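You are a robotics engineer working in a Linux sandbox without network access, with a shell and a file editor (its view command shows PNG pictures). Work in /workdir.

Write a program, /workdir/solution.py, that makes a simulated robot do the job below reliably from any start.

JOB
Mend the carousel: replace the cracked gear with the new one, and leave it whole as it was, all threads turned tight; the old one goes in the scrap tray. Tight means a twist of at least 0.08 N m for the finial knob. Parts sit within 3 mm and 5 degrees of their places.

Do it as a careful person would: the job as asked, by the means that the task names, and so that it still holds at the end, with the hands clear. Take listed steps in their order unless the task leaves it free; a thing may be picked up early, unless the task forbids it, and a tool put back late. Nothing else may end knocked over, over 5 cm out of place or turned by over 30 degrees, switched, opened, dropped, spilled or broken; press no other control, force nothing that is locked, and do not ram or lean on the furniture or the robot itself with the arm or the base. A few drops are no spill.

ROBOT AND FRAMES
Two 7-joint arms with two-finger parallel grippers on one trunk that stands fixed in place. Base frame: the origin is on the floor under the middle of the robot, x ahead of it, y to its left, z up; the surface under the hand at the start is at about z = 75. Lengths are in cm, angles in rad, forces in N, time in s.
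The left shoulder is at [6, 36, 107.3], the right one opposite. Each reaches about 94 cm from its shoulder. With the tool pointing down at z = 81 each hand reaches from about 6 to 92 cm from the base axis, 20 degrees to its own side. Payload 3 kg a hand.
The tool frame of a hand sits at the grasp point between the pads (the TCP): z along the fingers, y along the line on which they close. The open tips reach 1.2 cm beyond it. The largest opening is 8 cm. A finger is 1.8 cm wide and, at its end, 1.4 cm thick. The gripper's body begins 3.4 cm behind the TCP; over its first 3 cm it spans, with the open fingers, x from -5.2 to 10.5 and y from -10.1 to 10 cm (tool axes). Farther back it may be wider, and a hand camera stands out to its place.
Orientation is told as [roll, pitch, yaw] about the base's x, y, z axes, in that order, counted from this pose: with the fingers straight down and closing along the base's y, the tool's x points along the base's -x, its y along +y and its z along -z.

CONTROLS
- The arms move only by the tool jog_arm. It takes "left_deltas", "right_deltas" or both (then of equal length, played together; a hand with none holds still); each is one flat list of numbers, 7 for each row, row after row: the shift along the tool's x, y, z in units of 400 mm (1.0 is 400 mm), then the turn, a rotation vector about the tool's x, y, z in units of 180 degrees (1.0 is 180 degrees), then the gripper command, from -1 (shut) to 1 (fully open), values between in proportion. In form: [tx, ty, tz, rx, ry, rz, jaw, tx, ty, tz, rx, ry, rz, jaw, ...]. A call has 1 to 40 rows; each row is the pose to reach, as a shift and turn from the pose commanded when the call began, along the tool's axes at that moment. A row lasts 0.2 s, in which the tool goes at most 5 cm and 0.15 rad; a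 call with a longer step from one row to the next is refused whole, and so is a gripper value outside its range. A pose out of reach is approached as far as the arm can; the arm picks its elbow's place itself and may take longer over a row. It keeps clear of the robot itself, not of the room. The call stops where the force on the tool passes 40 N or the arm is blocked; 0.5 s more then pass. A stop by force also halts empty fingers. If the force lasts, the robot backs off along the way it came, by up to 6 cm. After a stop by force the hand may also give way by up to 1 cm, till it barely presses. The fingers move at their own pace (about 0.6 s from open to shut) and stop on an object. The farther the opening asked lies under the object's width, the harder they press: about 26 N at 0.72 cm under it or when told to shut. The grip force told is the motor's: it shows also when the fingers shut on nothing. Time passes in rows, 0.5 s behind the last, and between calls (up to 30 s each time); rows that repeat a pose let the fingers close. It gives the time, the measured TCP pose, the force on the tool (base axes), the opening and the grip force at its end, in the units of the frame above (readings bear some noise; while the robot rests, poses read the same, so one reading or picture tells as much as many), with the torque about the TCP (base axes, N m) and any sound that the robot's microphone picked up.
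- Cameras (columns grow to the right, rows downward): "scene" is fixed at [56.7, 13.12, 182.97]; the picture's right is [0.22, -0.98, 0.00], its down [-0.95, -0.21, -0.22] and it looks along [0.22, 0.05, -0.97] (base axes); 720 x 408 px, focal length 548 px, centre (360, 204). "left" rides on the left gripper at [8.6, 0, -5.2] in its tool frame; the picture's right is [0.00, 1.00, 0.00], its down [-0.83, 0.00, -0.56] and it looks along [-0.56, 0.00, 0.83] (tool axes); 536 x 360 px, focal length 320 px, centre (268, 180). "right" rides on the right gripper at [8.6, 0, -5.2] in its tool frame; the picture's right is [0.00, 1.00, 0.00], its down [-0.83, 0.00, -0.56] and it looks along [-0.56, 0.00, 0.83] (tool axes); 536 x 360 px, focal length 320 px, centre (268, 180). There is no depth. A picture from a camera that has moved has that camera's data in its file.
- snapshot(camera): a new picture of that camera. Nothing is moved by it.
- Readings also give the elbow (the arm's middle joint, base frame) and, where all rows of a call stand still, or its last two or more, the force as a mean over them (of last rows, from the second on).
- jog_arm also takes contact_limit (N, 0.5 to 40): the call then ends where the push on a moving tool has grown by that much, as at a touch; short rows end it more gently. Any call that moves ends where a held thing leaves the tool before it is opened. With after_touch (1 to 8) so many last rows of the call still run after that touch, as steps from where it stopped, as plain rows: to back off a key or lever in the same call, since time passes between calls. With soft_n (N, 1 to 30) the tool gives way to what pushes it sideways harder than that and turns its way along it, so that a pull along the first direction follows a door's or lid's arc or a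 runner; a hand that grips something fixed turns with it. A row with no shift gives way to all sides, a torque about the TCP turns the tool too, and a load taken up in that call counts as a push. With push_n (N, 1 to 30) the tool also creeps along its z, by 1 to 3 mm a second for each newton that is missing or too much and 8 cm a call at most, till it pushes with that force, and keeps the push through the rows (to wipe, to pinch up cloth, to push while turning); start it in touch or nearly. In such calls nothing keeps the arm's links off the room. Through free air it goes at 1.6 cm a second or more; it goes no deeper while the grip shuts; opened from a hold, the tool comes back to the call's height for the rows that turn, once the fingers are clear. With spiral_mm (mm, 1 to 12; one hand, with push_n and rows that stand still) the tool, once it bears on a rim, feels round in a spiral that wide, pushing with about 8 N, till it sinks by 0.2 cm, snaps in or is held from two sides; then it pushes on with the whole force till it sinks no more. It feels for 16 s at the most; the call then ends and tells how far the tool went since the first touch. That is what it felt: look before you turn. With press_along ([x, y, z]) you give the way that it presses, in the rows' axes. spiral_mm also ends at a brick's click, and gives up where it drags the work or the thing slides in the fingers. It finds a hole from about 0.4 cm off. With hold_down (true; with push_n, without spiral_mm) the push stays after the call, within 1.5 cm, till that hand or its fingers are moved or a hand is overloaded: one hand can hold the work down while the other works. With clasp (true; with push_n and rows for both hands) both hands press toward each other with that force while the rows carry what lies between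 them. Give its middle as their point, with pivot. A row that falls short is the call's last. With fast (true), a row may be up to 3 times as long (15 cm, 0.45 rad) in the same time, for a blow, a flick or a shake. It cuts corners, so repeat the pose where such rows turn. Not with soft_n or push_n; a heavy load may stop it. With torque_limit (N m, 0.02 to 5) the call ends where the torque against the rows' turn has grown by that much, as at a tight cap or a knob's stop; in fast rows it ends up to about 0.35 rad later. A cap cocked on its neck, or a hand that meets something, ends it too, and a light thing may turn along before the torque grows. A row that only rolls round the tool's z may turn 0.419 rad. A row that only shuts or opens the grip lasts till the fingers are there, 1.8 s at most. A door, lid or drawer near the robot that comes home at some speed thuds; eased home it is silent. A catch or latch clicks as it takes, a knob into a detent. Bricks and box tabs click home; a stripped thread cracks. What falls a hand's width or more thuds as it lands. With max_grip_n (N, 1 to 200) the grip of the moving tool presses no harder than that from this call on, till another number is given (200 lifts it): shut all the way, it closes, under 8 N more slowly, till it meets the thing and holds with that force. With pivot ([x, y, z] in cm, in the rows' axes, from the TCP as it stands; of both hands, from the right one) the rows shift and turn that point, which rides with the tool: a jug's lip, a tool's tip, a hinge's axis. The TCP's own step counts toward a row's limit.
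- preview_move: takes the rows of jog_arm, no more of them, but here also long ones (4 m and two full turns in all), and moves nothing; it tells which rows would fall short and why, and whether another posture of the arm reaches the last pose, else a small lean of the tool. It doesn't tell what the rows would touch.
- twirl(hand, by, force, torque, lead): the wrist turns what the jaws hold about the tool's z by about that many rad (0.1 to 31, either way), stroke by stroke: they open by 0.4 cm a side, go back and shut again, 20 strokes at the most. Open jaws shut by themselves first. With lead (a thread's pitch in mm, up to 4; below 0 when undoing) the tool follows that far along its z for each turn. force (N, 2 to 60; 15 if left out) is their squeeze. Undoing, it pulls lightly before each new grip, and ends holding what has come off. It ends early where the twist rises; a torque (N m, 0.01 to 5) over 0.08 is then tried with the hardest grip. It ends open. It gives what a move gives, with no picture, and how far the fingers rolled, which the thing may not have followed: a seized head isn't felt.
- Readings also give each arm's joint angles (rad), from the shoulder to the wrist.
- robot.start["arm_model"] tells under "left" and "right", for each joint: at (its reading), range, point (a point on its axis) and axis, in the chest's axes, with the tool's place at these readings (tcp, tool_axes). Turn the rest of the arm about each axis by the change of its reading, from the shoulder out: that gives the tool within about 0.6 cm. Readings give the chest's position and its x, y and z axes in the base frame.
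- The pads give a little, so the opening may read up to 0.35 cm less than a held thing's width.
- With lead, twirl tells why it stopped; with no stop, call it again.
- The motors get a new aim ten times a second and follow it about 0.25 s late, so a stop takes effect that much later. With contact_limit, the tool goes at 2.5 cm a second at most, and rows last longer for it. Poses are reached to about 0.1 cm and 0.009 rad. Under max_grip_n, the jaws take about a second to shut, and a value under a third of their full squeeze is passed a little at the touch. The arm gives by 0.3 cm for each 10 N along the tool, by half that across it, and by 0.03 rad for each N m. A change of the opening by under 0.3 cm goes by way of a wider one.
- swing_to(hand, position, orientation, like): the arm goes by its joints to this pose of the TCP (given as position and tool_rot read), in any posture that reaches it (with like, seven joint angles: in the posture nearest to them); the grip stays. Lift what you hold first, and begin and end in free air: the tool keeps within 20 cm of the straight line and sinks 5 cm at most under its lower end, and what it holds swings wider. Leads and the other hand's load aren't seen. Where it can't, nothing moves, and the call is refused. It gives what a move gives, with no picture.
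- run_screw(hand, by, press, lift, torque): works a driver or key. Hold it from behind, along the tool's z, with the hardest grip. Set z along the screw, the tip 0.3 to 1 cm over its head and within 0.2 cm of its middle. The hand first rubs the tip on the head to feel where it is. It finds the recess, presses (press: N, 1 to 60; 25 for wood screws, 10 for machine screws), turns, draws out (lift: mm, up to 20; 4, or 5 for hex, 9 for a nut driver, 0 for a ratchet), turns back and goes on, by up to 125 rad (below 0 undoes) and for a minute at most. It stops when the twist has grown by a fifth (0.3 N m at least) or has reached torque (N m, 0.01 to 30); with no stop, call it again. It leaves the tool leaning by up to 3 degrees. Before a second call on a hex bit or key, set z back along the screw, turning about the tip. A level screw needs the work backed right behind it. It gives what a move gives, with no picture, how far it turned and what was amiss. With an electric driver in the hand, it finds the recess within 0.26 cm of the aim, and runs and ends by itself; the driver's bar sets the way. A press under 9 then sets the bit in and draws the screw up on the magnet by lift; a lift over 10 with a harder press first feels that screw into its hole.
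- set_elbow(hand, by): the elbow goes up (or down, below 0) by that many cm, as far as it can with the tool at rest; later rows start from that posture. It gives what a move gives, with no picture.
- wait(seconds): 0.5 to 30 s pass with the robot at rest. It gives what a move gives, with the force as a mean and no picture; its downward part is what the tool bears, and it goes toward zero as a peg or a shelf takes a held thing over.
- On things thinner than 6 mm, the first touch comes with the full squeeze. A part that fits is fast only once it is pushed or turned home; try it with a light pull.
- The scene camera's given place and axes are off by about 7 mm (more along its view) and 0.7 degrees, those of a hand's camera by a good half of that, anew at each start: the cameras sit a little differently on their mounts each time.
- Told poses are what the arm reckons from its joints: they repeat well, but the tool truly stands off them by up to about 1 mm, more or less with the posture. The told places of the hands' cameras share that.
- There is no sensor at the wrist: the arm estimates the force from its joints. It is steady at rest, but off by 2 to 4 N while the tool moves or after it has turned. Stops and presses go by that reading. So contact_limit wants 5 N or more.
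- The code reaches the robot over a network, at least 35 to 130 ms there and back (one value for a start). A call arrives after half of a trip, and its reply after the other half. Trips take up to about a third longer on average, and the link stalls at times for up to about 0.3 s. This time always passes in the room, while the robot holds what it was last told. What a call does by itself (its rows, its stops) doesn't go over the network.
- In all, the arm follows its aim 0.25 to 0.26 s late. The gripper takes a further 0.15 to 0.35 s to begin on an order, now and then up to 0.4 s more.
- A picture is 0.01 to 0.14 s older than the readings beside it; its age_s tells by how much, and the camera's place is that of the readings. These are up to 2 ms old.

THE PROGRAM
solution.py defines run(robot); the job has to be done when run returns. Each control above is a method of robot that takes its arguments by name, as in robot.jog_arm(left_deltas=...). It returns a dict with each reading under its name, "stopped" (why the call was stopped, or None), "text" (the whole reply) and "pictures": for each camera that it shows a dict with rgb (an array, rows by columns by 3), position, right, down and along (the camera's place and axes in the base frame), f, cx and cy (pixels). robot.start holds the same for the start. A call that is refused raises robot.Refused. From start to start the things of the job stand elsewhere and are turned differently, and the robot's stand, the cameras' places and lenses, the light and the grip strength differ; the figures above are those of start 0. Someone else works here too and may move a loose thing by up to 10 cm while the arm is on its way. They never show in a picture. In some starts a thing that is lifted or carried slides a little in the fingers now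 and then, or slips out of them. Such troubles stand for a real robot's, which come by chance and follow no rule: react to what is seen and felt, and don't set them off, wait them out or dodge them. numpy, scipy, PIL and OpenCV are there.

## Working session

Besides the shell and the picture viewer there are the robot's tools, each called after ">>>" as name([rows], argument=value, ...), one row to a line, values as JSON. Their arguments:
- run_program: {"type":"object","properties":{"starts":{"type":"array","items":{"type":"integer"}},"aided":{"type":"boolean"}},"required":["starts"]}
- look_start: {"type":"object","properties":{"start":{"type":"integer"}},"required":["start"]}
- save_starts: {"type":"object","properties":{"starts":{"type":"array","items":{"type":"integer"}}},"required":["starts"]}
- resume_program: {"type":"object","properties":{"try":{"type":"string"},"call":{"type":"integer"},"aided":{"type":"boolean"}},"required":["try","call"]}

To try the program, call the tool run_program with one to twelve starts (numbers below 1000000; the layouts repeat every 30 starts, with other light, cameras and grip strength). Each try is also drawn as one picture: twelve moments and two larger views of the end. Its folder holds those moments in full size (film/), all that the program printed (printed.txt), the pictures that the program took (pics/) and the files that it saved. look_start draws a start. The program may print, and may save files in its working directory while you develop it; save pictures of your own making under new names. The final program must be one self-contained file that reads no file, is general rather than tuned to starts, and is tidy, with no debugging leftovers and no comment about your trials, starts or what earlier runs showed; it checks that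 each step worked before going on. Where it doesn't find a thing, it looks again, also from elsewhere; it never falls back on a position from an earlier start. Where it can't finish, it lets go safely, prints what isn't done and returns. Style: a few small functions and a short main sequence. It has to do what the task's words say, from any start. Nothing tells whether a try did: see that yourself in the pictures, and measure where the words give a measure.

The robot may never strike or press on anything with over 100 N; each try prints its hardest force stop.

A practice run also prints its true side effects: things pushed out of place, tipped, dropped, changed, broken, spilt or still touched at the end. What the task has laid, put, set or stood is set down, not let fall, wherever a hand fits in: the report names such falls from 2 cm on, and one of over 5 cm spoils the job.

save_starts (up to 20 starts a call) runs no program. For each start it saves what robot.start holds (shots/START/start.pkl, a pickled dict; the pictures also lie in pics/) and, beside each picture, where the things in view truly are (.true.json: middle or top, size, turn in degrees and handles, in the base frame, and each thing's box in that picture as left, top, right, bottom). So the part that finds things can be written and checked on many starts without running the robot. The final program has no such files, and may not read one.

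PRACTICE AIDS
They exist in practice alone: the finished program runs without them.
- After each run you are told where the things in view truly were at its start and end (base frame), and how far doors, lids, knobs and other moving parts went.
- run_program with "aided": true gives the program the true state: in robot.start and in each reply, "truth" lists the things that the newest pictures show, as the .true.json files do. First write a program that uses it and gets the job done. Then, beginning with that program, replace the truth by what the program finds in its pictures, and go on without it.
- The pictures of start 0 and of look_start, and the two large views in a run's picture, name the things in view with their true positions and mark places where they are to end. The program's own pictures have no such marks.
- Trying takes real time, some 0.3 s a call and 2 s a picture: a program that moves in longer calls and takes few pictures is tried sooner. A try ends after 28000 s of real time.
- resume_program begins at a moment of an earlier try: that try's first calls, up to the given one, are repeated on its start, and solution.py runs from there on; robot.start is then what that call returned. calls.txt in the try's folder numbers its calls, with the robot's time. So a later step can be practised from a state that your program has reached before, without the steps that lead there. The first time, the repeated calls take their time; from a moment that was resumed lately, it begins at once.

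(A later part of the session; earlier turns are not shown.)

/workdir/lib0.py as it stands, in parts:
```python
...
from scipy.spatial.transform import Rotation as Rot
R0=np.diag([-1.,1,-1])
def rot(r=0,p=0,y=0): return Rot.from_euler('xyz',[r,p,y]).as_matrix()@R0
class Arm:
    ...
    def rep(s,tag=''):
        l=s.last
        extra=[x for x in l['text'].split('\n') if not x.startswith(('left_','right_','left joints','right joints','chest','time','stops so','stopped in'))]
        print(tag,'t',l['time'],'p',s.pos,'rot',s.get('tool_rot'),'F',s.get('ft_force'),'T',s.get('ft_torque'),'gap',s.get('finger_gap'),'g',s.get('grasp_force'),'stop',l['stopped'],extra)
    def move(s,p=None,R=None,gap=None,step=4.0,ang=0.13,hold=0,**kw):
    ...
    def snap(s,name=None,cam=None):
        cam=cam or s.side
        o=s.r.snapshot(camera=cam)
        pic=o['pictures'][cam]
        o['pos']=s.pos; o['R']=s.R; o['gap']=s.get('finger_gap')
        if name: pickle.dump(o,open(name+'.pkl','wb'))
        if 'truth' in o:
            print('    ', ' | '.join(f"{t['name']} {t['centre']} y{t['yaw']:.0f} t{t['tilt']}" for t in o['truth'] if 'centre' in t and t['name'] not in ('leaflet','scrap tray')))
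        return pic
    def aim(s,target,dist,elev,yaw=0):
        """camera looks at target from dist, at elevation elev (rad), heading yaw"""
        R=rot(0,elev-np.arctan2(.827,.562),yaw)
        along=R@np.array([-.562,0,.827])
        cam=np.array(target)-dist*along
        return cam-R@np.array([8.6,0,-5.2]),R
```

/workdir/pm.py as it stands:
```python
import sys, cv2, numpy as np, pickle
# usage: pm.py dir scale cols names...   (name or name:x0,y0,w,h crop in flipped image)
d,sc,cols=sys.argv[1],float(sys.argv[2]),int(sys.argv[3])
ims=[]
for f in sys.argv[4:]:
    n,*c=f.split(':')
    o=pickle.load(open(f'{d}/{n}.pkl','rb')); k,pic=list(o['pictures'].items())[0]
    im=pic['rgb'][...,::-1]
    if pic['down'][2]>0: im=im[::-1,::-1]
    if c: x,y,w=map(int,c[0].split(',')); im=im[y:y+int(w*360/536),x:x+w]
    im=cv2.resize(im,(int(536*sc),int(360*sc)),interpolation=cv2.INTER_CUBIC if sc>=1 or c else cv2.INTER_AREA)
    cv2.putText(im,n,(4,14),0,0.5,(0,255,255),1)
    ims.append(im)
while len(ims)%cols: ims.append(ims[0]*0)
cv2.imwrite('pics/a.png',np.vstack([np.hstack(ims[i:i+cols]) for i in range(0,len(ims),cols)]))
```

```bash
cd /workdir; D=$(ls -d runs/* | tail -1); grep -v "^    " $D/printed.txt | cut -c1-200 | head -26; python3 pm.py $D 1.0 3 a1 a2 b2 a5 b5 a7 a9 a11 a13
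```

```text
move [75.62 21.4  98.  ] t 278.8 p [75.64 21.45 97.95] rot [-0.002  0.006 -1.602] F [ 0.5  0.2 -0.1] T [ 0.04  0.29 -0.21] gap 4.03 g 0.0 stop None []
move [75.62 21.4  96.  ] t 282.1 p [75.64 21.28 95.94] rot [-0.005  0.735  3.131] F [-1.8 -1.9  0. ] T [ 0.31  0.15 -0.1 ] gap 4.03 g 0.0 stop None []
move [74.62 21.4  86.  ] t 283.5 p [74.64 21.39 86.  ] rot [-0.005  0.735  3.135] F [-0.8 -1.9  1.5] T [ 0.35  0.34 -0.22] gap 4.03 g 0.0 stop None []
move [75.42 21.4  82.  ] t 285.9 p [75.43 21.36 82.01] rot [-0.005  0.735  3.135] F [-1.8 -0.6  0.5] T [ 0.04 -0.12  0.02] gap 4.03 g 0.0 stop None []
move [75.42 21.4  79.5 ] t 288.0 p [75.45 21.34 81.65] rot [-0.005  0.735  3.133] F [ 0.6  0.  -0.1] T [ 0.18  0.04 -0.03] gap 4.0 g 0.1 stop stopped in row 7 (left hand): the force on the tool change
move [75.42 21.4  81.8 ] t 289.0 p [75.41 21.45 81.76] rot [-0.005  0.733 -3.14 ] F [ 0.6 -0.4 -0.7] T [ 0.12  0.06 -0.04] gap 4.0 g 0.0 stop None []
move [75.42 21.4  81.8 ] t 290.8 p [75.43 21.46 81.77] rot [ 0.005  0.73  -3.133] F [ 0.3 -0.7 -0.4] T [ 0.02  0.06 -0.01] gap 2.35 g 26.1 stop None []
move [75.42 21.4  83.3 ] t 293.6 p [75.47 21.44 83.27] rot [ 0.007  0.73  -3.133] F [ 0.4  1.2 -1.4] T [ 0.01  0.15 -0.09] gap 2.35 g 25.8 stop None []
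move [75.42 21.4  94.  ] t 296.6 p [75.4  21.47 93.99] rot [ 0.005  0.73  -3.133] F [ 0.3  1.6 -1.9] T [-0.09 -0.09 -0.12] gap 2.35 g 25.9 stop None []
move [90. 24. 94.] t 298.3 p [90.   24.08 93.95] rot [ 0.005  0.731 -3.133] F [ 1.5  0.7 -1.9] T [-0.05  0.01  0.11] gap 2.35 g 26.3 stop None []
move [90.  24.  79.8] t 299.9 p [90.   24.04 79.75] rot [ 0.005  0.731 -3.133] F [-0.1  1.  -2.9] T [-0.04 -0.3  -0.1 ] gap 2.35 g 26.1 stop None []
move [90.  24.  78.6] t 302.9 p [90.03 24.1  78.7 ] rot [ 0.007  0.731 -3.133] F [0.6 0.3 0.7] T [-0.11  0.32  0.11] gap 2.35 g 25.9 stop None ['the left wrist leant on something, up to 5 N']
move [90.  24.  78.6] t 304.5 p [90.02 24.11 78.69] rot [ 0.007  0.733 -3.131] F [0.5 0.3 1.5] T [-0.01  0.38  0.15] gap 4.03 g 0.0 stop None ['the left wrist leant on something, up to 6 N']
move [90.  24.  84.2] t 305.5 p [89.96 24.11 84.08] rot [ 0.005  0.73  -3.133] F [ 0.9  0.4 -0.1] T [-0.05  0.21 -0.01] gap 4.03 g 0.0 stop None ['the left wrist leant on something, up to 6 N']
move [90. 24. 94.] t 307.0 p [89.97 24.08 93.99] rot [ 0.007  0.731 -3.133] F [ 0.4 -0.3  1.9] T [-0.04  0.3   0.11] gap 4.03 g 0.0 stop None []
move [73.62 21.4  92.  ] t 308.7 p [73.71 21.47 92.02] rot [ 2.000e-03  7.310e-01 -3.135e+00] F [ 3.1 -0.8  1.2] T [0.11 0.58 0.18] gap 4.03 g 0.1 stop None []
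move [73.62 21.4  83.  ] t 310.2 p [73.65 21.43 83.01] rot [ 0.     0.731 -3.137] F [ 1.2  0.6 -0.1] T [-0.18  0.29  0.04] gap 4.03 g 0.0 stop None []
move [75.42 21.4  79.9 ] t 312.7 p [75.36 21.45 79.99] rot [ 2.000e-03  7.300e-01 -3.135e+00] F [-1.   0.   1.2] T [-0.08 -0.01 -0.1 ] gap 4.03 g 0.1 stop stopped in row 1 (left hand): the force on th
move [75.36 21.45 79.99] t 314.6 p [75.35 21.45 80.01] rot [-2.000e-03  7.300e-01 -3.136e+00] F [-0.6  0.2  1.8] T [ 0.08  0.06 -0.1 ] gap 2.72 g 25.8 stop None []
move [75.42 21.4  81.5 ] t 317.5 p [75.38 21.35 81.49] rot [ 2.000e-03  7.300e-01 -3.135e+00] F [-1.4 -0.3 -1.4] T [-0.12  0.01  0.05] gap 2.72 g 26.6 stop None []
move [75.42 21.4  94.  ] t 320.9 p [75.37 21.39 93.96] rot [ 2.000e-03  7.300e-01 -3.135e+00] F [ 0.2 -0.3 -1.4] T [-0.04 -0.1  -0.05] gap 2.72 g 26.0 stop None []
move [88. 37. 94.] t 322.9 p [87.92 36.95 94.01] rot [ 3.000e-03  7.300e-01 -3.133e+00] F [ 0.3 -0.1 -0.5] T [ 0.04 -0.05  0.12] gap 2.72 g 25.9 stop None []
move [88.  37.  78.3] t 324.4 p [88.03 36.92 78.25] rot [ 0.     0.73  -3.135] F [ 0.  -0.9 -0.9] T [0.01 0.01 0.17] gap 2.72 g 26.0 stop None []
move [88.  37.  77.1] t 328.0 p [88.02 36.96 77.41] rot [ 0.     0.733 -3.136] F [-0.1  0.   0.2] T [-0.02 -0.09 -0.07] gap 2.72 g 25.6 stop stopped in row 12 (left hand): the force on the tool change
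move [88.02 36.96 77.41] t 329.9 p [88.03 36.95 77.41] rot [ 0.     0.733 -3.136] F [-0.1  0.1 -0.3] T [ 0.05 -0.11 -0.07] gap 4.0 g 0.0 stop None []
move [88.  37.  82.7] t 331.0 p [88.02 37.04 82.66] rot [ 0.     0.733 -3.136] F [-0.2  0.6  0. ] T [ 0.02 -0.04 -0.15] gap 4.0 g 0.1 stop None []
```

View /workdir/pics/a.png

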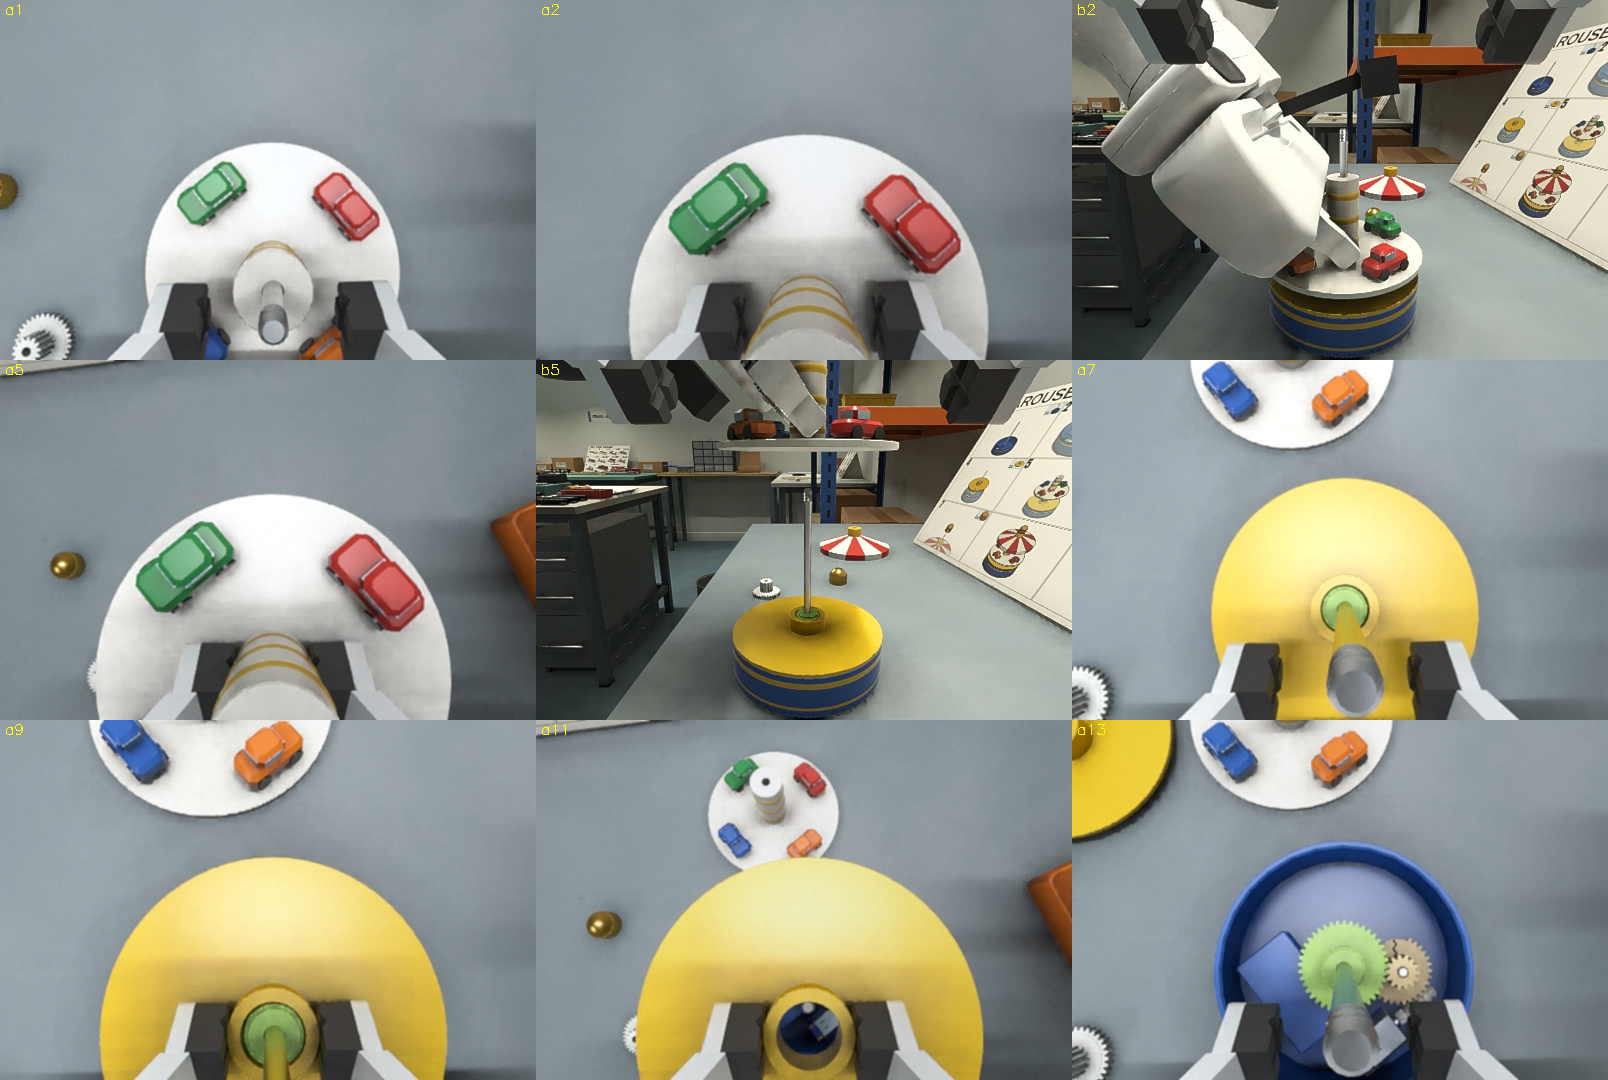

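```bash
cd /workdir; tail -3 runs/006_start0/calls.txt; tail -3 runs/005_start0/calls.txt; python3 -c "
import pickle
for t in pickle.load(open('runs/006_start0/a13.pkl','rb'))['truth']:
    if 'gear' in t['name']: print(t)
"; grep -E "scrap|leaflet|mug|pen" tab.txt | sort | awk '{print}' | cut -c1-90
```

```text
111 334.4 s snapshot
112 335.8 s jog_arm
113 335.8 s snapshot
78 303.7 s jog_arm
79 303.8 s snapshot
80 303.9 s snapshot
{'name': 'green drive gear', 'centre': [75.6, 21.4, 78.4], 'size': [3.9, 3.9, 2.6], 'yaw': -50.0, 'tilt': 0, 'foot_top_z': [77.2, 79.7]}
{'name': 'new gear', 'centre': [70.8, 35.1, 75.9], 'size': [3.1, 3.1, 1.8], 'yaw': -169.0, 'tilt': 0, 'foot_top_z': [75.0, 76.8]}
{'name': 'cracked gear', 'centre': [75.3, 18.7, 76.9], 'size': [3.1, 3.1, 1.8], 'yaw': -51.0, 'tilt': 0, 'foot_top_z': [76.0, 77.8]}
      leaflet [97.3, 21.9, 88.3] [42.0, 19.3, 26.5] -92.0 [75.0, 101.5]
      scrap tray [70.4, -6.0, 76.5] [13.0, 10.0, 3.0] -118.0 [75.0, 78.0]
      scrap tray [70.6, -9.0, 76.5] [13.0, 10.0, 3.0] 79.0 [75.0, 78.0]
      scrap tray [70.7, -13.5, 76.5] [13.0, 10.0, 3.0] -78.0 [75.0, 78.0]
      scrap tray [71.8, 3.0, 76.5] [13.0, 10.0, 3.0] -64.0 [75.0, 78.0]
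      scrap tray [72.7, -7.2, 76.5] [13.0, 10.0, 3.0] -78.0 [75.0, 78.0]
      scrap tray [73.2, -14.1, 76.5] [13.0, 10.0, 3.0] -73.0 [75.0, 78.0]
      scrap tray [73.3, -9.3, 76.5] [13.0, 10.0, 3.0] -53.0 [75.0, 78.0]
      scrap tray [73.7, -12.1, 76.5] [13.0, 10.0, 3.0] -128.0 [75.0, 78.0]
      scrap tray [73.8, -14.6, 76.5] [13.0, 10.0, 3.0] -82.0 [75.0, 78.0]
      scrap tray [74.4, -6.0, 76.5] [13.0, 10.0, 3.0] -87.0 [75.0, 78.0]
      scrap tray [74.8, -21.4, 76.5] [13.0, 10.0, 3.0] -115.0 [75.0, 78.0]
      scrap tray [75.1, -12.2, 76.5] [13.0, 10.0, 3.0] -115.0 [75.0, 78.0]
      scrap tray [75.5, -13.0, 76.5] [13.0, 10.0, 3.0] -118.0 [75.0, 78.0]
      scrap tray [76.0, -9.8, 76.5] [13.0, 10.0, 3.0] -62.0 [75.0, 78.0]
      scrap tray [78.0, -20.3, 76.5] [13.0, 10.0, 3.0] -76.0 [75.0, 78.0]
      scrap tray [78.3, -11.4, 76.5] [13.0, 10.0, 3.0] -101.0 [75.0, 78.0]
      scrap tray [78.7, -7.4, 76.5] [13.0, 10.0, 3.0] -61.0 [75.0, 78.0]
      scrap tray [79.2, -5.8, 76.5] [13.0, 10.0, 3.0] -64.0 [75.0, 78.0]
      scrap tray [79.3, -14.8, 76.5] [13.0, 10.0, 3.0] -115.0 [75.0, 78.0]
      scrap tray [81.7, -6.0, 76.5] [13.0, 10.0, 3.0] -65.0 [75.0, 78.0]
      scrap tray [83.2, -11.8, 76.5] [13.0, 10.0, 3.0] -91.0 [75.0, 78.0]
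      scrap tray [83.8, 5.5, 76.5] [13.0, 10.0, 3.0] -100.0 [75.0, 78.0]
```

```bash
cd /workdir; sed -i "s/^R0=np.diag/np.set_printoptions(suppress=True,precision=3)\nR0=np.diag/" lib0.py; sed -i "s/t\['name'\] not in ('leaflet','scrap tray')/any(w in t['name'] for w in SHOW)/; s/^def rot(/SHOW=['base','gear','canopy','platform','finial']\ndef rot(/" lib0.py; cat lib0.py > solution.py; cat >> solution.py <<'E'
SHOW=['carousel base','gear']
def run(robot):
    L=Arm(robot,'left'); Rr=Arm(robot,'right'); L.jaw=0
    C=np.array([75.62,21.4,0]); Z=np.array([0,0,1.]); X=np.array([1.,0,0])
    Rr.move(*Rr.aim(C+77*Z,22,0.6,np.pi/2)); Rr.snap('b0')
    L.move(C+79.9*Z-0.2*X,gap=3.2,contact_limit=5); L.snap('a8'); Rr.snap('b8')
    L.move(gap=0,hold=3); L.snap('a9')
    L.move(C+81.5*Z-0.2*X,step=0.15,contact_limit=12); L.snap('a10'); Rr.snap('b10')
    L.move(C+94*Z-0.2*X,step=1); L.snap('a11'); 
    def park(x,y,z):
        L.move([x,y,L.cp[2]]); L.move([x,y,z+0.6]); L.move([x,y,z-0.6],contact_limit=5,step=0.1); L.snap(); L.move(gap=4,hold=3); L.move([x,y,z+5]); L.snap('pk'); L.move([x,y,94])
    park(73,45,77.7)
    L.move(C+92*Z-2*X,gap=8); L.snap('a12'); Rr.snap('b12')
    L.move(C+81*Z-4.5*X-[0,2.7,0]); L.snap('a13')
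    L.move(C+95*Z-4.5*X); L.move([65,45,100])
    Rr.move(*Rr.aim(C+77*Z-[0,2.7,0],15,0.75,np.pi/2)); Rr.snap('b13')
    Rr.move(*Rr.aim(C+77*Z-[0,2.7,0],15,0.75,0.9)); Rr.snap('b14')
    Rr.move(*Rr.aim(C+77*Z,30,0.6,np.pi/2))
E
```

```text
(no output)
```

>>> resume_program(try="006_start0", call=112, aided=true)

```text
start 0: the program ran to its end; ended at 365 s after 32 calls; force stops 2, the hardest at 51 N; side effects: none; picture: runs/007_start0/film.png
truly, at the start (base frame, cm): carousel base middle [75.5, 21.3, 82.2], turned -57.0 degrees; base lid middle [75.5, 21.3, 78.6], turned -57.0 degrees; car platform middle [75.5, 21.3, 82.8], turned -57.0 degrees; striped canopy middle [75.5, 21.3, 86.5], turned -57.0 degrees; new gear middle [70.8, 35.1, 75.9], turned -169.0 degrees; finial knob middle [75.5, 21.3, 89.8], turned -57.0 degrees; scrap tray top [81.7, -6.0, 75.4], turned -65.0 degrees; scrap tray middle [81.7, -6.0, 76.5], turned -65.0 degrees
truly, at the end (base frame, cm): carousel base middle [76.3, 21.4, 82.2], turned -47.0 degrees; green drive gear middle [76.3, 21.4, 78.4], turned -46.0 degrees; base lid middle [88.3, 36.9, 76.0], turned -51.0 degrees; car platform middle [90.3, 24.3, 78.1], turned -50.0 degrees; striped canopy middle [84.5, 54.3, 77.1], turned -52.0 degrees; new gear middle [70.8, 35.1, 75.9], turned -169.0 degrees; finial knob middle [80.0, 39.0, 76.1], turned 66.0 degrees; cracked gear middle [76.2, 18.8, 76.9], turned -47.0 degrees; mug middle [115.5, -5.0, 79.7], turned -50.0 degrees
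racked gear [76.2, 18.8, 76.9] y-47 t0
move [73. 45. 94.] t 354.4 p [72.95 45.05 93.98] rot [-0.155  0.766  2.991] F [ 0.2 -0.8  0.2] T [ 0.08 -0.11 -0.05] gap 4.0 g 0.1 stop None []
move [73.62 21.4  92.  ] t 356.2 p [73.56 21.42 91.92] rot [-0.159  0.766  2.991] F [ 0.6  1.5 -0.1] T [-0.01 -0.02 -0.19] gap 8.01 g 0.0 stop None []
     carousel base [76.3, 21.4, 82.2] y-47 t0 | green drive gear [76.3, 21.4, 78.4] y-46 t0 | new gear [70.8, 35.1, 75.9] y-169 t0 | cracked gear [76.2, 18.8, 76.9] y-47 t0
     carousel base [76.3, 21.4, 82.2] y-47 t0 | green drive gear [76.3, 21.4, 78.4] y-46 t0 | new gear [70.8, 35.1, 75.9] y-169 t0 | cracked gear [76.2, 18.8, 76.9] y-47 t0
move [71.12 18.7  81.  ] t 357.8 p [71.09 18.72 80.93] rot [-0.157  0.768  2.991] F [ 1.2  0.  -0.6] T [ 0.11  0.11 -0.07] gap 8.01 g 0.1 stop None []
     carousel base [76.3, 21.4, 82.2] y-47 t0 | green drive gear [76.3, 21.4, 78.4] y-46 t0 | new gear [70.8, 35.1, 75.9] y-169 t0 | cracked gear [76.2, 18.8, 76.9] y-47 t0
move [71.12 21.4  95.  ] t 359.3 p [71.09 20.58 90.74] rot [-0.164  0.766  2.983] F [0.6 1.  0.4] T [ 0.    0.12 -0.02] gap 8.01 g 0.1 stop stopped in row 4 (right hand): the force on the tool passed its limit at 40 N (the readings are from after the stop); the commanded pose is now the measured one []
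move [ 65.  45. 100.] t 361.3 p [ 64.89  44.96 100.03] rot [-0.161  0.766  2.984] F [ 0.3 -0.3  0.1] T [0.15 0.01 0.09] gap 8.01 g 0.1 stop None []
move [75.62 17.27 84.06] t 362.1 p [75.98 11.04 92.16] rot [ 0.04  -0.431  1.574] F [1.2 0.8 4.5] T [-0.15 -0.1   0.74] gap 7.87 g 0.0 stop None ['right hand out of reach, approached as far as the arm can: row 1 (row 1: the arm is stretched; short by 3.8 cm and 0.087 rad)']
     carousel base [76.3, 21.4, 82.2] y-47 t0 | green drive gear [76.3, 21.4, 78.4] y-46 t0 | new gear [70.8, 35.1, 75.9] y-169 t0 | cracked gear [76.2, 18.8, 76.9] y-47 t0
move [74.73 17.58 84.06] t 363.4 p [75.41 13.61 88.82] rot [ 0.04  -0.342  1.286] F [0.8 0.7 3.2] T [-0.02 -0.03  0.61] gap 7.87 g 0.1 stop None ['right hand out of reach, approached as far as the arm can: row 3 (row 3: the arm is stretched; short by 0.9 cm and 0.052 rad)']
     carousel base [76.3, 21.4, 82.2] y-47 t0 | green drive gear [76.3, 21.4, 78.4] y-46 t0 | new gear [70.8, 35.1, 75.9] y-169 t0 | cracked gear [76.2, 18.8, 76.9] y-47 t0
move [75.62  6.55 92.24] t 365.0 p [75.56  6.54 92.21] rot [ 0.003 -0.377  1.571] F [1.  0.2 3.3] T [-0.16 -0.03  0.62] gap 7.87 g 0.1 stop None []
```

```bash
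cd /workdir; D=$(ls -d runs/* | tail -1); cat $D/printed.txt | cut -c1-200 | head -20; python3 pm.py $D 1.5 2 b0:130,80,280 b8 a11 a13:130,60,280 b13:130,80,280 b14:130,80,280; tail -1 $D/calls.txt
```

```text
move [75.62 13.15 87.72] t 337.0 p [75.72 11.79 89.5 ] rot [ 0.018 -0.405  1.581] F [  1.3 -18.   22.6] T [0.17 1.07 1.63] gap 8.01 g 0.0 stop None ['right hand out of reach, approached as far as the 
     carousel base [75.6, 21.4, 82.2] y-51 t0 | green drive gear [75.6, 21.4, 78.4] y-50 t0 | new gear [70.8, 35.1, 75.9] y-169 t0 | cracked gear [75.3, 18.7, 76.9] y-51 t0
move [75.42 21.4  79.9 ] t 338.3 p [74.1  22.37 81.84] rot [-0.026  0.747  3.107] F [ 1.   2.  -0.3] T [-0.12  0.15 -0.13] gap 3.22 g 0.0 stop stopped in row 1 (left hand): the force on the tool chang
     carousel base [75.6, 21.4, 82.2] y-51 t0 | green drive gear [75.6, 21.4, 78.4] y-50 t0 | new gear [70.8, 35.1, 75.9] y-169 t0 | cracked gear [75.3, 18.7, 76.9] y-51 t0
     carousel base [75.6, 21.4, 82.2] y-51 t0 | green drive gear [75.6, 21.4, 78.4] y-50 t0 | new gear [70.8, 35.1, 75.9] y-169 t0 | cracked gear [75.3, 18.7, 76.9] y-51 t0
move [74.1  22.37 81.84] t 340.3 p [74.06 22.37 81.83] rot [-0.026  0.744  3.11 ] F [ 1.1  0.8 -0.5] T [ 0.08  0.23 -0.17] gap 0.0 g 19.8 stop None []
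     carousel base [75.8, 21.7, 82.2] y-49 t0 | green drive gear [75.9, 21.7, 78.4] y-48 t0 | new gear [70.8, 35.1, 75.9] y-169 t0 | cracked gear [75.7, 19.0, 76.9] y-49 t0
move [75.42 21.4  81.5 ] t 342.1 p [74.32 22.21 81.8 ] rot [-0.021  0.752  3.105] F [-1.8  0.1 -0.9] T [ 0.  -0.3  0.1] gap 0.0 g 19.9 stop stopped in row 5 (left hand): the force on the tool changed 
     carousel base [76.1, 21.5, 82.2] y-48 t0 | green drive gear [76.1, 21.6, 78.4] y-47 t0 | new gear [70.8, 35.1, 75.9] y-169 t0 | cracked gear [76.0, 18.9, 76.9] y-48 t0
     carousel base [76.1, 21.5, 82.2] y-48 t0 | green drive gear [76.1, 21.6, 78.4] y-47 t0 | new gear [70.8, 35.1, 75.9] y-169 t0 | cracked gear [76.0, 18.9, 76.9] y-48 t0
move [75.42 21.4  94.  ] t 344.3 p [74.87 22.38 86.03] rot [-0.201  0.784  2.934] F [-5.2  0.8  0.2] T [-0.22 -0.11 -0.39] gap 0.0 g 20.4 stop stopped in row 8 (right hand): the force on the tool pass
     carousel base [76.5, 21.3, 82.4] y-47 t2 | green drive gear [76.5, 21.4, 78.7] y-47 t2 | new gear [70.8, 35.1, 75.9] y-169 t0 | cracked gear [76.3, 18.7, 77.1] y-47 t2
move [73.   45.   86.03] t 346.2 p [72.49 44.55 85.4 ] rot [-0.161  0.766  2.986] F [-0.5 -1.   0.1] T [-0.1  -0.07  0.16] gap 0.0 g 20.0 stop None []
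move [73.  45.  78.3] t 347.2 p [72.36 44.48 77.71] rot [-0.161  0.768  2.988] F [-1.1 -1.4  0.3] T [-0.06 -0.05  0.19] gap 0.0 g 19.9 stop None []
move [73.  45.  77.1] t 350.3 p [72.24 44.4  76.65] rot [-0.159  0.766  2.99 ] F [0.4 0.2 1.7] T [0.02 0.13 0.01] gap 0.0 g 20.0 stop stopped in row 12 (left hand): the force on the tool changed by as
     carousel base [76.3, 21.4, 82.2] y-47 t0 | green drive gear [76.3, 21.4, 78.4] y-46 t0 | new gear [70.8, 35.1, 75.9] y-169 t0 | cracked gear [76.2, 18.8, 76.9] y-47 t0
move [72.24 44.4  76.65] t 352.2 p [72.27 44.68 76.87] rot [-0.161  0.769  2.992] F [0.3 4.3 6. ] T [ 0.05  0.06 -0.16] gap 3.92 g 0.0 stop None []
move [73.  45.  82.7] t 353.2 p [72.95 45.05 82.63] rot [-0.159  0.764  2.99 ] F [ 0.  -0.3 -1.1] T [ 0.07 -0.09  0.04] gap 4.0 g 0.0 stop None []
     carousel base [76.3, 21.4, 82.2] y-47 t0 | green drive gear [76.3, 21.4, 78.4] y-46 t0 | new gear [70.8, 35.1, 75.9] y-169 t0 | cracked gear [76.2, 18.8, 76.9] y-47 t0
move [73. 45. 94.] t 354.4 p [72.95 45.05 93.98] rot [-0.155  0.766  2.991] F [ 0.2 -0.8  0.2] T [ 0.08 -0.11 -0.05] gap 4.0 g 0.1 stop None []
144 365.0 s jog_arm
```

View /workdir/pics/a.png

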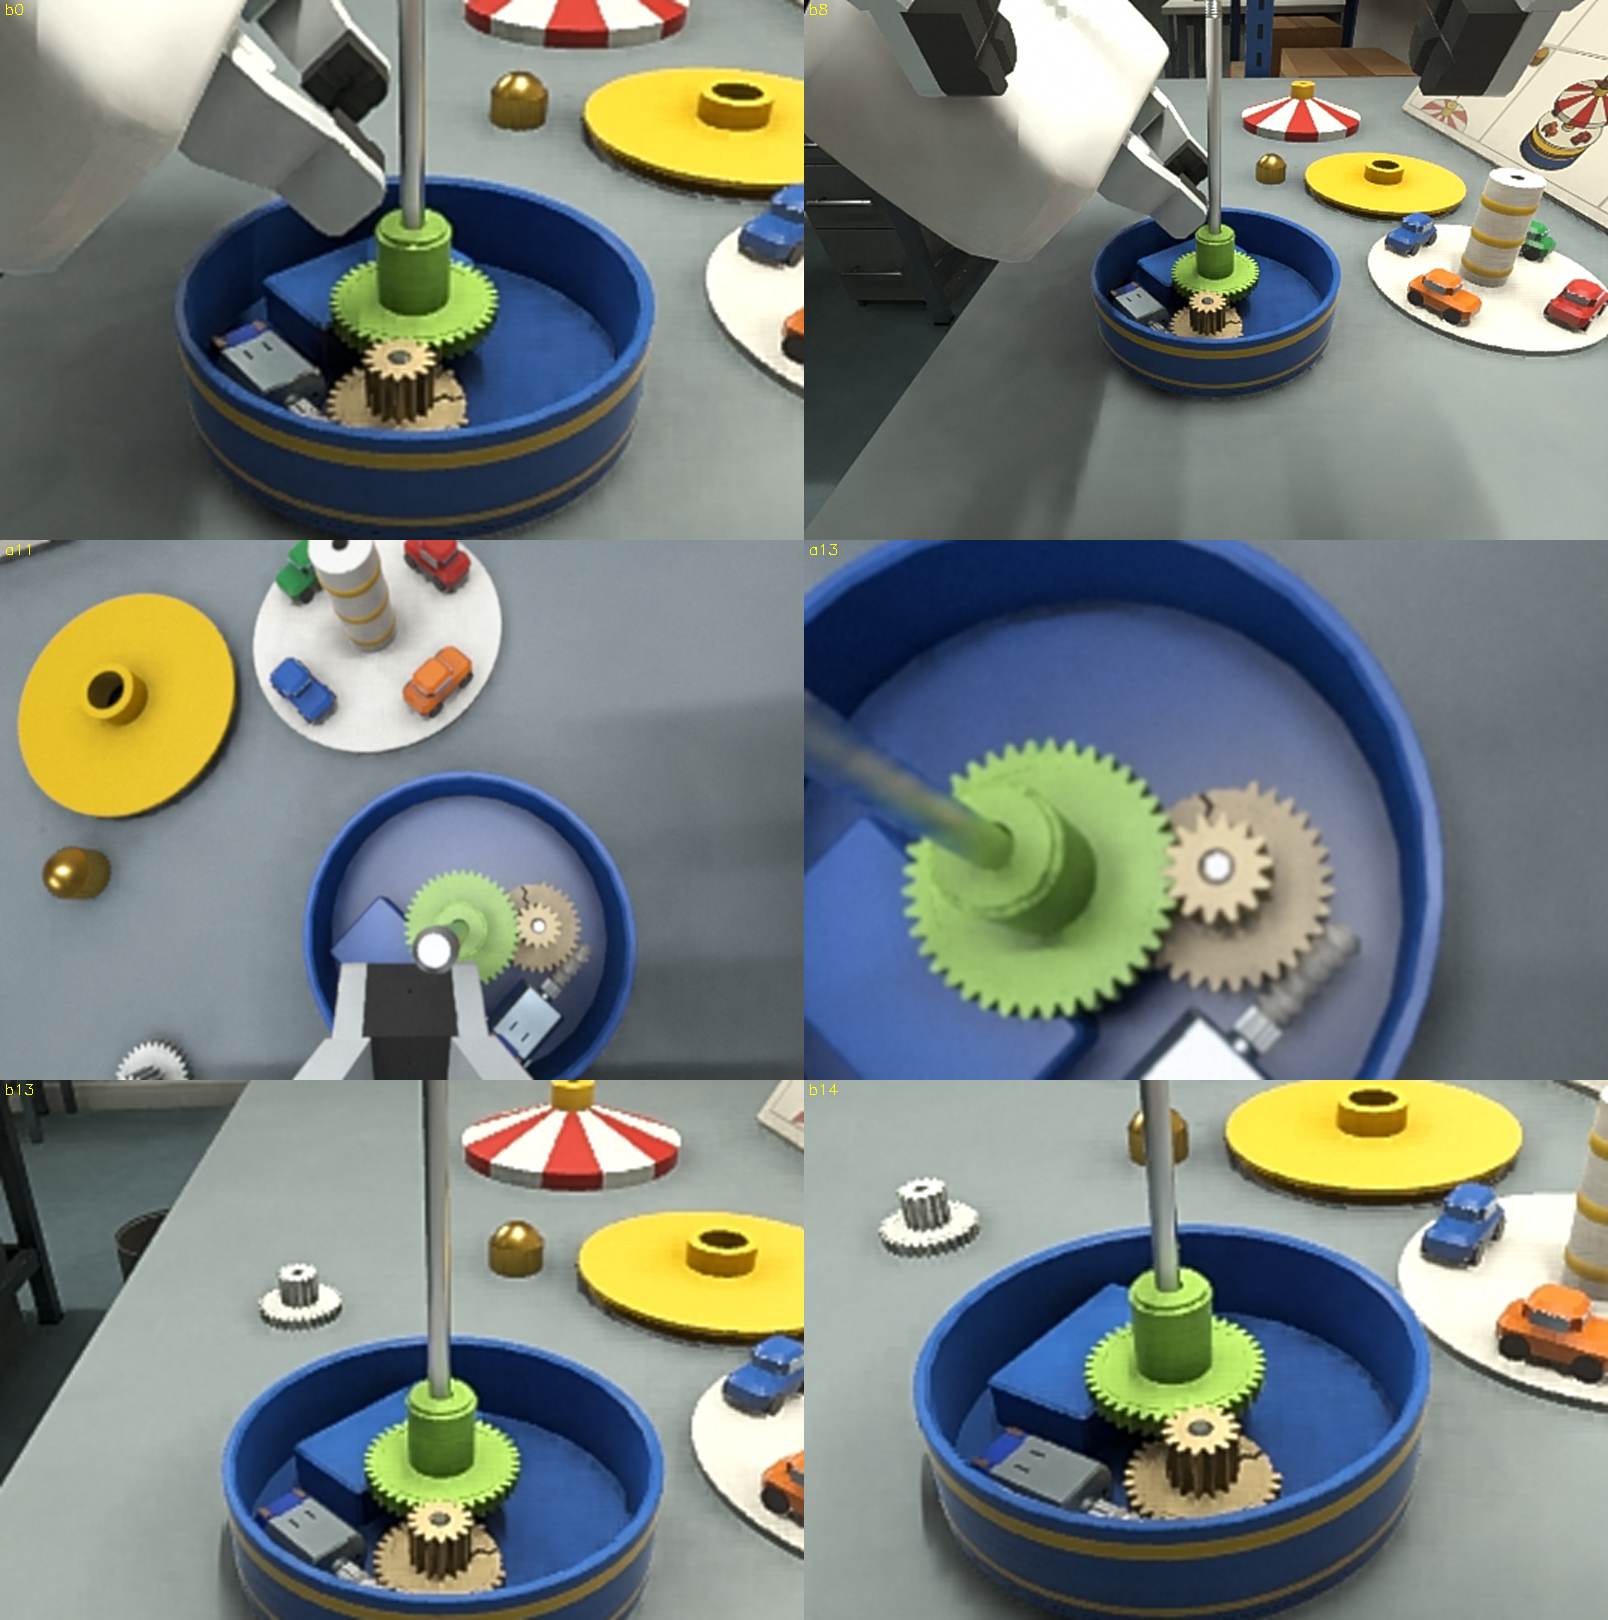

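```bash
cd /workdir; python3 - <<'E'
s=open('lib0.py').read()
s=s.replace("'stop',l['stopped'],extra)","(l['stopped'] or '')[:60],[e[:80] for e in extra] or '')")
s=s.replace("{t['name']} {t['centre']}","{t['name'][:7]} {t['centre']}")
open('lib0.py','w').write(s)
E
cat lib0.py > solution.py; cat >> solution.py <<'E'
SHOW=['carousel base','gear']
def run(robot):
    L=Arm(robot,'left'); Rr=Arm(robot,'right'); L.jaw=0
    C=np.array([75.62,21.4,0]); Z=np.array([0,0,1.]); X=np.array([1.,0,0])
    Rr.move([65,-20,105])
    L.move(C+79.9*Z-0.2*X,rot(0,np.radians(42),-np.pi),gap=3.2,contact_limit=5); L.snap('a8')
    L.move(gap=0,hold=3); L.snap('a9')
    L.move(C+81.5*Z-0.2*X,step=0.15,contact_limit=12); L.snap('a10')
    L.move(C+94*Z-0.2*X,step=1); L.snap('a11'); 
    def park(x,y,z):
        L.move([x,y,L.cp[2]]); L.move([x,y,z+0.6]); L.move([x,y,z-0.6],contact_limit=5,step=0.1); L.move(gap=4,hold=3); L.move([x,y,z+5]); L.snap('pk'); L.move([x,y,94])
    park(70,48,77.7)
    G=C+2.7*np.array([np.cos(np.radians(-96)),np.sin(np.radians(-96)),0])
    a=np.radians(44); RG=rot(0,np.radians(30),-np.pi+a); d=np.array([np.cos(a),np.sin(a),0])
    L.move(G+94*Z,RG,gap=3);
    L.move(G+81*Z,RG,step=1); L.snap('a12')
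    L.move(G+78*Z-0.1*d,RG,contact_limit=5); L.snap('a13')
    L.move(gap=0,hold=3); L.snap('a14')
    L.move(G+80*Z-0.1*d,step=0.15,contact_limit=12); L.snap('a15')
    L.move(G+94*Z-0.1*d,step=1)
    park(75,8,77)
    N=np.array([70.8,35.1,0])
    L.move(G+81*Z,RG,step=1); L.snap('a16');L.move(G+94*Z)
    RN=rot(0,np.radians(30),-np.pi)
    L.move(N+94*Z,RN); L.move(N+80*Z); L.snap('a17'); L.move(N+77*Z-0.1*X,contact_limit=5); L.move(gap=0,hold=3); L.snap('a18')
    L.move(N+94*Z); L.move(G+94*Z,RG); L.move(G+80.3*Z-0.1*d,step=1); L.snap('a19')
    L.move(G+77.7*Z-0.1*d,step=0.1,contact_limit=5); L.snap('a20')
    print(' '*2500)
E
```

```text
(no output)
```

>>> resume_program(try="006_start0", call=112, aided=true)

```text
start 0: the program ran to its end; ended at 410 s after 48 calls; force stops 0; side effects: ca gear is still touched; picture: runs/008_start0/film.png
truly, at the start (base frame, cm): carousel base middle [75.5, 21.3, 82.2], turned -57.0 degrees; base lid middle [75.5, 21.3, 78.6], turned -57.0 degrees; car platform middle [75.5, 21.3, 82.8], turned -57.0 degrees; striped canopy middle [75.5, 21.3, 86.5], turned -57.0 degrees; new gear middle [70.8, 35.1, 75.9], turned -169.0 degrees; finial knob middle [75.5, 21.3, 89.8], turned -57.0 degrees; scrap tray top [81.7, -6.0, 75.4], turned -65.0 degrees; scrap tray middle [81.7, -6.0, 76.5], turned -65.0 degrees
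truly, at the end (base frame, cm): carousel base middle [75.7, 21.4, 82.2], turned -51.0 degrees; green drive gear middle [70.3, 48.0, 76.3], turned -50.0 degrees; base lid middle [88.3, 36.9, 76.0], turned -51.0 degrees; car platform middle [90.3, 24.3, 78.1], turned -50.0 degrees; striped canopy middle [84.5, 54.3, 77.1], turned -52.0 degrees; new gear middle [75.3, 18.8, 78.6], turned -124.0 degrees; finial knob middle [80.0, 39.0, 76.1], turned 66.0 degrees; cracked gear middle [75.2, 8.0, 75.9], turned -51.0 degrees; scrap tray top [81.7, -6.0, 75.4], turned -65.0 degrees; scrap tray middle [81.7, -6.0, 76.5], turned -65.0 degrees; leaflet middle [108.9, 39.0, 88.3], turned -83.0 degrees
```

```bash
cd /workdir; D=$(ls -d runs/* | tail -1); cat $D/printed.txt | sed 's/rot \[[^]]*\]//; s/T \[[^]]*\]//' | cut -c1-160 | tr -s ' '; python3 pm.py $D 1.0 3 a9 a11 a12 a14 a16 a17 a18 a19 a20; tail -1 $D/calls.txt
```

```text
move [ 65. -20. 105.] t 337.9 p [ 65.07 -20.03 104.92] F [0.9 1.4 3.4] gap 8.01 g 0.0 
move [75.42 21.4 79.9 ] t 340.0 p [75.33 21.36 79.8 ] F [-0.3 0.7 0.4] gap 3.22 g 0.2 
 carouse [75.6, 21.4, 82.2] y-51 t0 | green d [75.6, 21.4, 78.4] y-50 t0 | new gea [70.8, 35.1, 75.9] y-169 t0 | cracked [75.3, 18.7, 76.9] y-51 t0
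move [75.42 21.4 79.9 ] t 341.9 p [75.32 21.38 79.79] F [-0.1 0.7 0.2] gap 1.71 g 26.0 
 carouse [75.6, 21.4, 82.2] y-51 t0 | green d [75.6, 21.4, 78.4] y-50 t0 | new gea [70.8, 35.1, 75.9] y-169 t0 | cracked [75.3, 18.7, 76.9] y-51 t0
move [75.42 21.4 81.5 ] t 344.8 p [75.33 21.4 81.41] F [0.6 0.6 0.4] gap 1.71 g 26.1 
 carouse [75.6, 21.4, 82.2] y-51 t0 | green d [75.6, 21.4, 80.1] y-50 t0 | new gea [70.8, 35.1, 75.9] y-169 t0 | cracked [75.3, 18.7, 76.9] y-51 t0
move [75.42 21.4 94. ] t 348.1 p [75.3 21.44 93.9 ] F [-0.9 -1.1 -0.5] gap 1.71 g 26.1 
 carouse [75.6, 21.4, 82.2] y-51 t0 | green d [75.6, 21.4, 92.6] y-50 t0 | new gea [70.8, 35.1, 75.9] y-169 t0 | cracked [75.4, 18.7, 76.9] y-51 t0
move [70. 48. 94.] t 350.2 p [69.93 48.04 93.93] F [-0.3 -1.6 -0.4] gap 1.71 g 26.2 
move [70. 48. 78.3] t 351.8 p [69.99 47.95 78.17] F [ 0.6 -0.7 -1.3] gap 1.71 g 25.6 
move [70. 48. 77.1] t 354.2 p [69.93 48.01 77.65] F [-0.2 0.2 0.3] gap 1.71 g 26.6 stopped in row 9 (left hand): the force on the tool changed 
move [69.93 48.01 77.65] t 356.0 p [69.94 48.01 77.65] F [-0.2 0. -0.1] gap 4.0 g 0.1 
move [70. 48. 82.7] t 357.0 p [70.03 48.02 82.61] F [-1.5 0.7 0. ] gap 4.0 g 0.0 
 carouse [75.6, 21.4, 82.2] y-51 t0 | green d [70.3, 48.0, 76.3] y-50 t0 | new gea [70.8, 35.1, 75.9] y-169 t0 | cracked [75.4, 18.7, 76.9] y-51 t0
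move [70. 48. 94.] t 358.5 p [70.07 48.05 94.04] F [-0.3 0.4 0.9] gap 4.0 g 0.0 
move [75.34 18.71 94. ] t 361.3 p [75.48 18.71 94. ] F [-0.5 -0.3 0.9] gap 3.02 g 0.1 
move [75.34 18.71 81. ] t 364.5 p [75.48 18.7 81.08] F [-0.6 0.4 0.7] gap 3.02 g 0.1 
 carouse [75.6, 21.4, 82.2] y-51 t0 | green d [70.3, 48.0, 76.3] y-50 t0 | new gea [70.8, 35.1, 75.9] y-169 t0 | cracked [75.4, 18.7, 76.9] y-51 t0
move [75.27 18.65 78. ] t 366.4 p [75.39 18.76 78.16] F [1.2 1.4 2.6] gap 3.0 g 0.1 
 carouse [75.6, 21.4, 82.2] y-51 t0 | green d [70.3, 48.0, 76.3] y-50 t0 | new gea [70.8, 35.1, 75.9] y-169 t0 | cracked [75.4, 18.7, 76.9] y-51 t0
move [75.27 18.65 78. ] t 368.2 p [75.39 18.64 78.04] F [-0.9 -0.5 0.3] gap 1.23 g 25.7 
 carouse [75.7, 21.4, 82.2] y-51 t0 | green d [70.3, 48.0, 76.3] y-50 t0 | new gea [70.8, 35.1, 75.9] y-169 t0 | cracked [75.4, 18.7, 76.9] y-51 t0
move [75.27 18.65 80. ] t 371.7 p [75.39 18.64 80.07] F [-0.6 -0.2 -0.1] gap 1.23 g 26.1 
 carouse [75.7, 21.4, 82.2] y-51 t0 | green d [70.3, 48.0, 76.3] y-50 t0 | new gea [70.8, 35.1, 75.9] y-169 t0 | cracked [75.4, 18.7, 78.9] y-51 t0
move [75.27 18.65 94. ] t 375.2 p [75.36 18.74 94.02] F [-0.7 0.9 -0.8] gap 1.23 g 26.0 
move [75. 8. 94.] t 376.4 p [75.22 8.08 94.07] F [ 0. -0.4 -0.8] gap 1.23 g 25.7 
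move [75. 8. 77.6] t 378.0 p [75.16 7.98 77.7 ] F [ 0.1 -0.2 0. ] gap 1.23 g 25.2 
move [75. 8. 76.4] t 380.8 p [75.19 7.98 77.04] F [-0.3 0.3 0.3] gap 1.23 g 26.4 stopped in row 11 (left hand): the force on the tool changed 
move [75.19 7.98 77.04] t 382.5 p [75.19 7.98 77.04] F [-0.4 0.4 0. ] gap 4.03 g 0.1 
move [75. 8. 82.] t 383.5 p [74.93 8.01 81.96] F [ 0.4 -0.5 -0.2] gap 4.03 g 0.0 
 carouse [75.7, 21.4, 82.2] y-51 t0 | green d [70.3, 48.0, 76.3] y-50 t0 | new gea [70.8, 35.1, 75.9] y-169 t0 | cracked [75.2, 8.0, 75.9] y-51 t0
move [75. 8. 94.] t 384.8 p [74.96 8.09 93.93] F [-0.8 0.7 -1.4] gap 4.03 g 0.1 
move [75.34 18.71 81. ] t 388.8 p [75.31 18.77 81.06] F [-0.1 -0.1 0.4] gap 4.03 g 0.1 
 carouse [75.7, 21.4, 82.2] y-51 t0 | green d [70.3, 48.0, 76.3] y-50 t0 | new gea [70.8, 35.1, 75.9] y-169 t0 | cracked [75.2, 8.0, 75.9] y-51 t0
move [75.34 18.71 94. ] t 390.4 p [75.27 18.76 94.03] F [-1.1 -0.6 0.2] gap 4.03 g 0.1 
move [70.8 35.1 94. ] t 393.0 p [70.74 35.02 93.94] F [1.1 0.2 0.2] gap 4.03 g 0.0 
move [70.8 35.1 80. ] t 394.4 p [70.69 35.09 80.05] F [-0.3 0.3 0.9] gap 4.03 g 0.1 
 carouse [75.7, 21.4, 82.2] y-51 t0 | green d [70.3, 48.0, 76.3] y-50 t0 | new gea [70.8, 35.1, 75.9] y-169 t0 | cracked [75.2, 8.0, 75.9] y-51 t0
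move [70.7 35.1 77. ] t 397.0 p [70.64 35.16 77.05] F [ 0.5 0.4 -0.4] gap 4.03 g 0.1 
move [70.7 35.1 77. ] t 399.0 p [70.62 35.17 77.05] F [0.8 0.5 0.4] gap 1.23 g 26.2 
 carouse [75.7, 21.4, 82.2] y-51 t0 | green d [70.3, 48.0, 76.3] y-50 t0 | new gea [70.8, 35.2, 75.9] y-168 t0 | cracked [75.2, 8.0, 75.9] y-51 t0
move [70.8 35.1 94. ] t 400.7 p [70.72 35.21 94.04] F [ 0.3 0.5 -1.3] gap 1.23 g 25.8 
move [75.34 18.71 94. ] t 403.2 p [75.3 18.84 94.09] F [ 0.4 -0.4 -0.1] gap 1.23 g 26.0 
move [75.27 18.65 80.3 ] t 407.4 p [75.22 18.71 80.37] F [-1.1 1.3 0.1] gap 1.23 g 26.0 
 carouse [75.7, 21.4, 82.2] y-51 t0 | green d [70.3, 48.0, 76.3] y-50 t0 | new gea [75.3, 18.8, 79.2] y-124 t1 | cracked [75.2, 8.0, 75.9] y-51 t0
move [75.27 18.65 77.7 ] t 410.0 p [75.22 18.64 79.73] F [ 0.4 -3.2 0.9] gap 1.23 g 26.1 stopped in row 10 (left hand): the force on the tool changed 
 carouse [75.7, 21.4, 82.2] y-51 t0 | green d [70.3, 48.0, 76.3] y-50 t0 | new gea [75.3, 18.8, 78.6] y-124 t1 | cracked [75.2, 8.0, 75.9] y-51 t0
 
160 410.1 s snapshot
```

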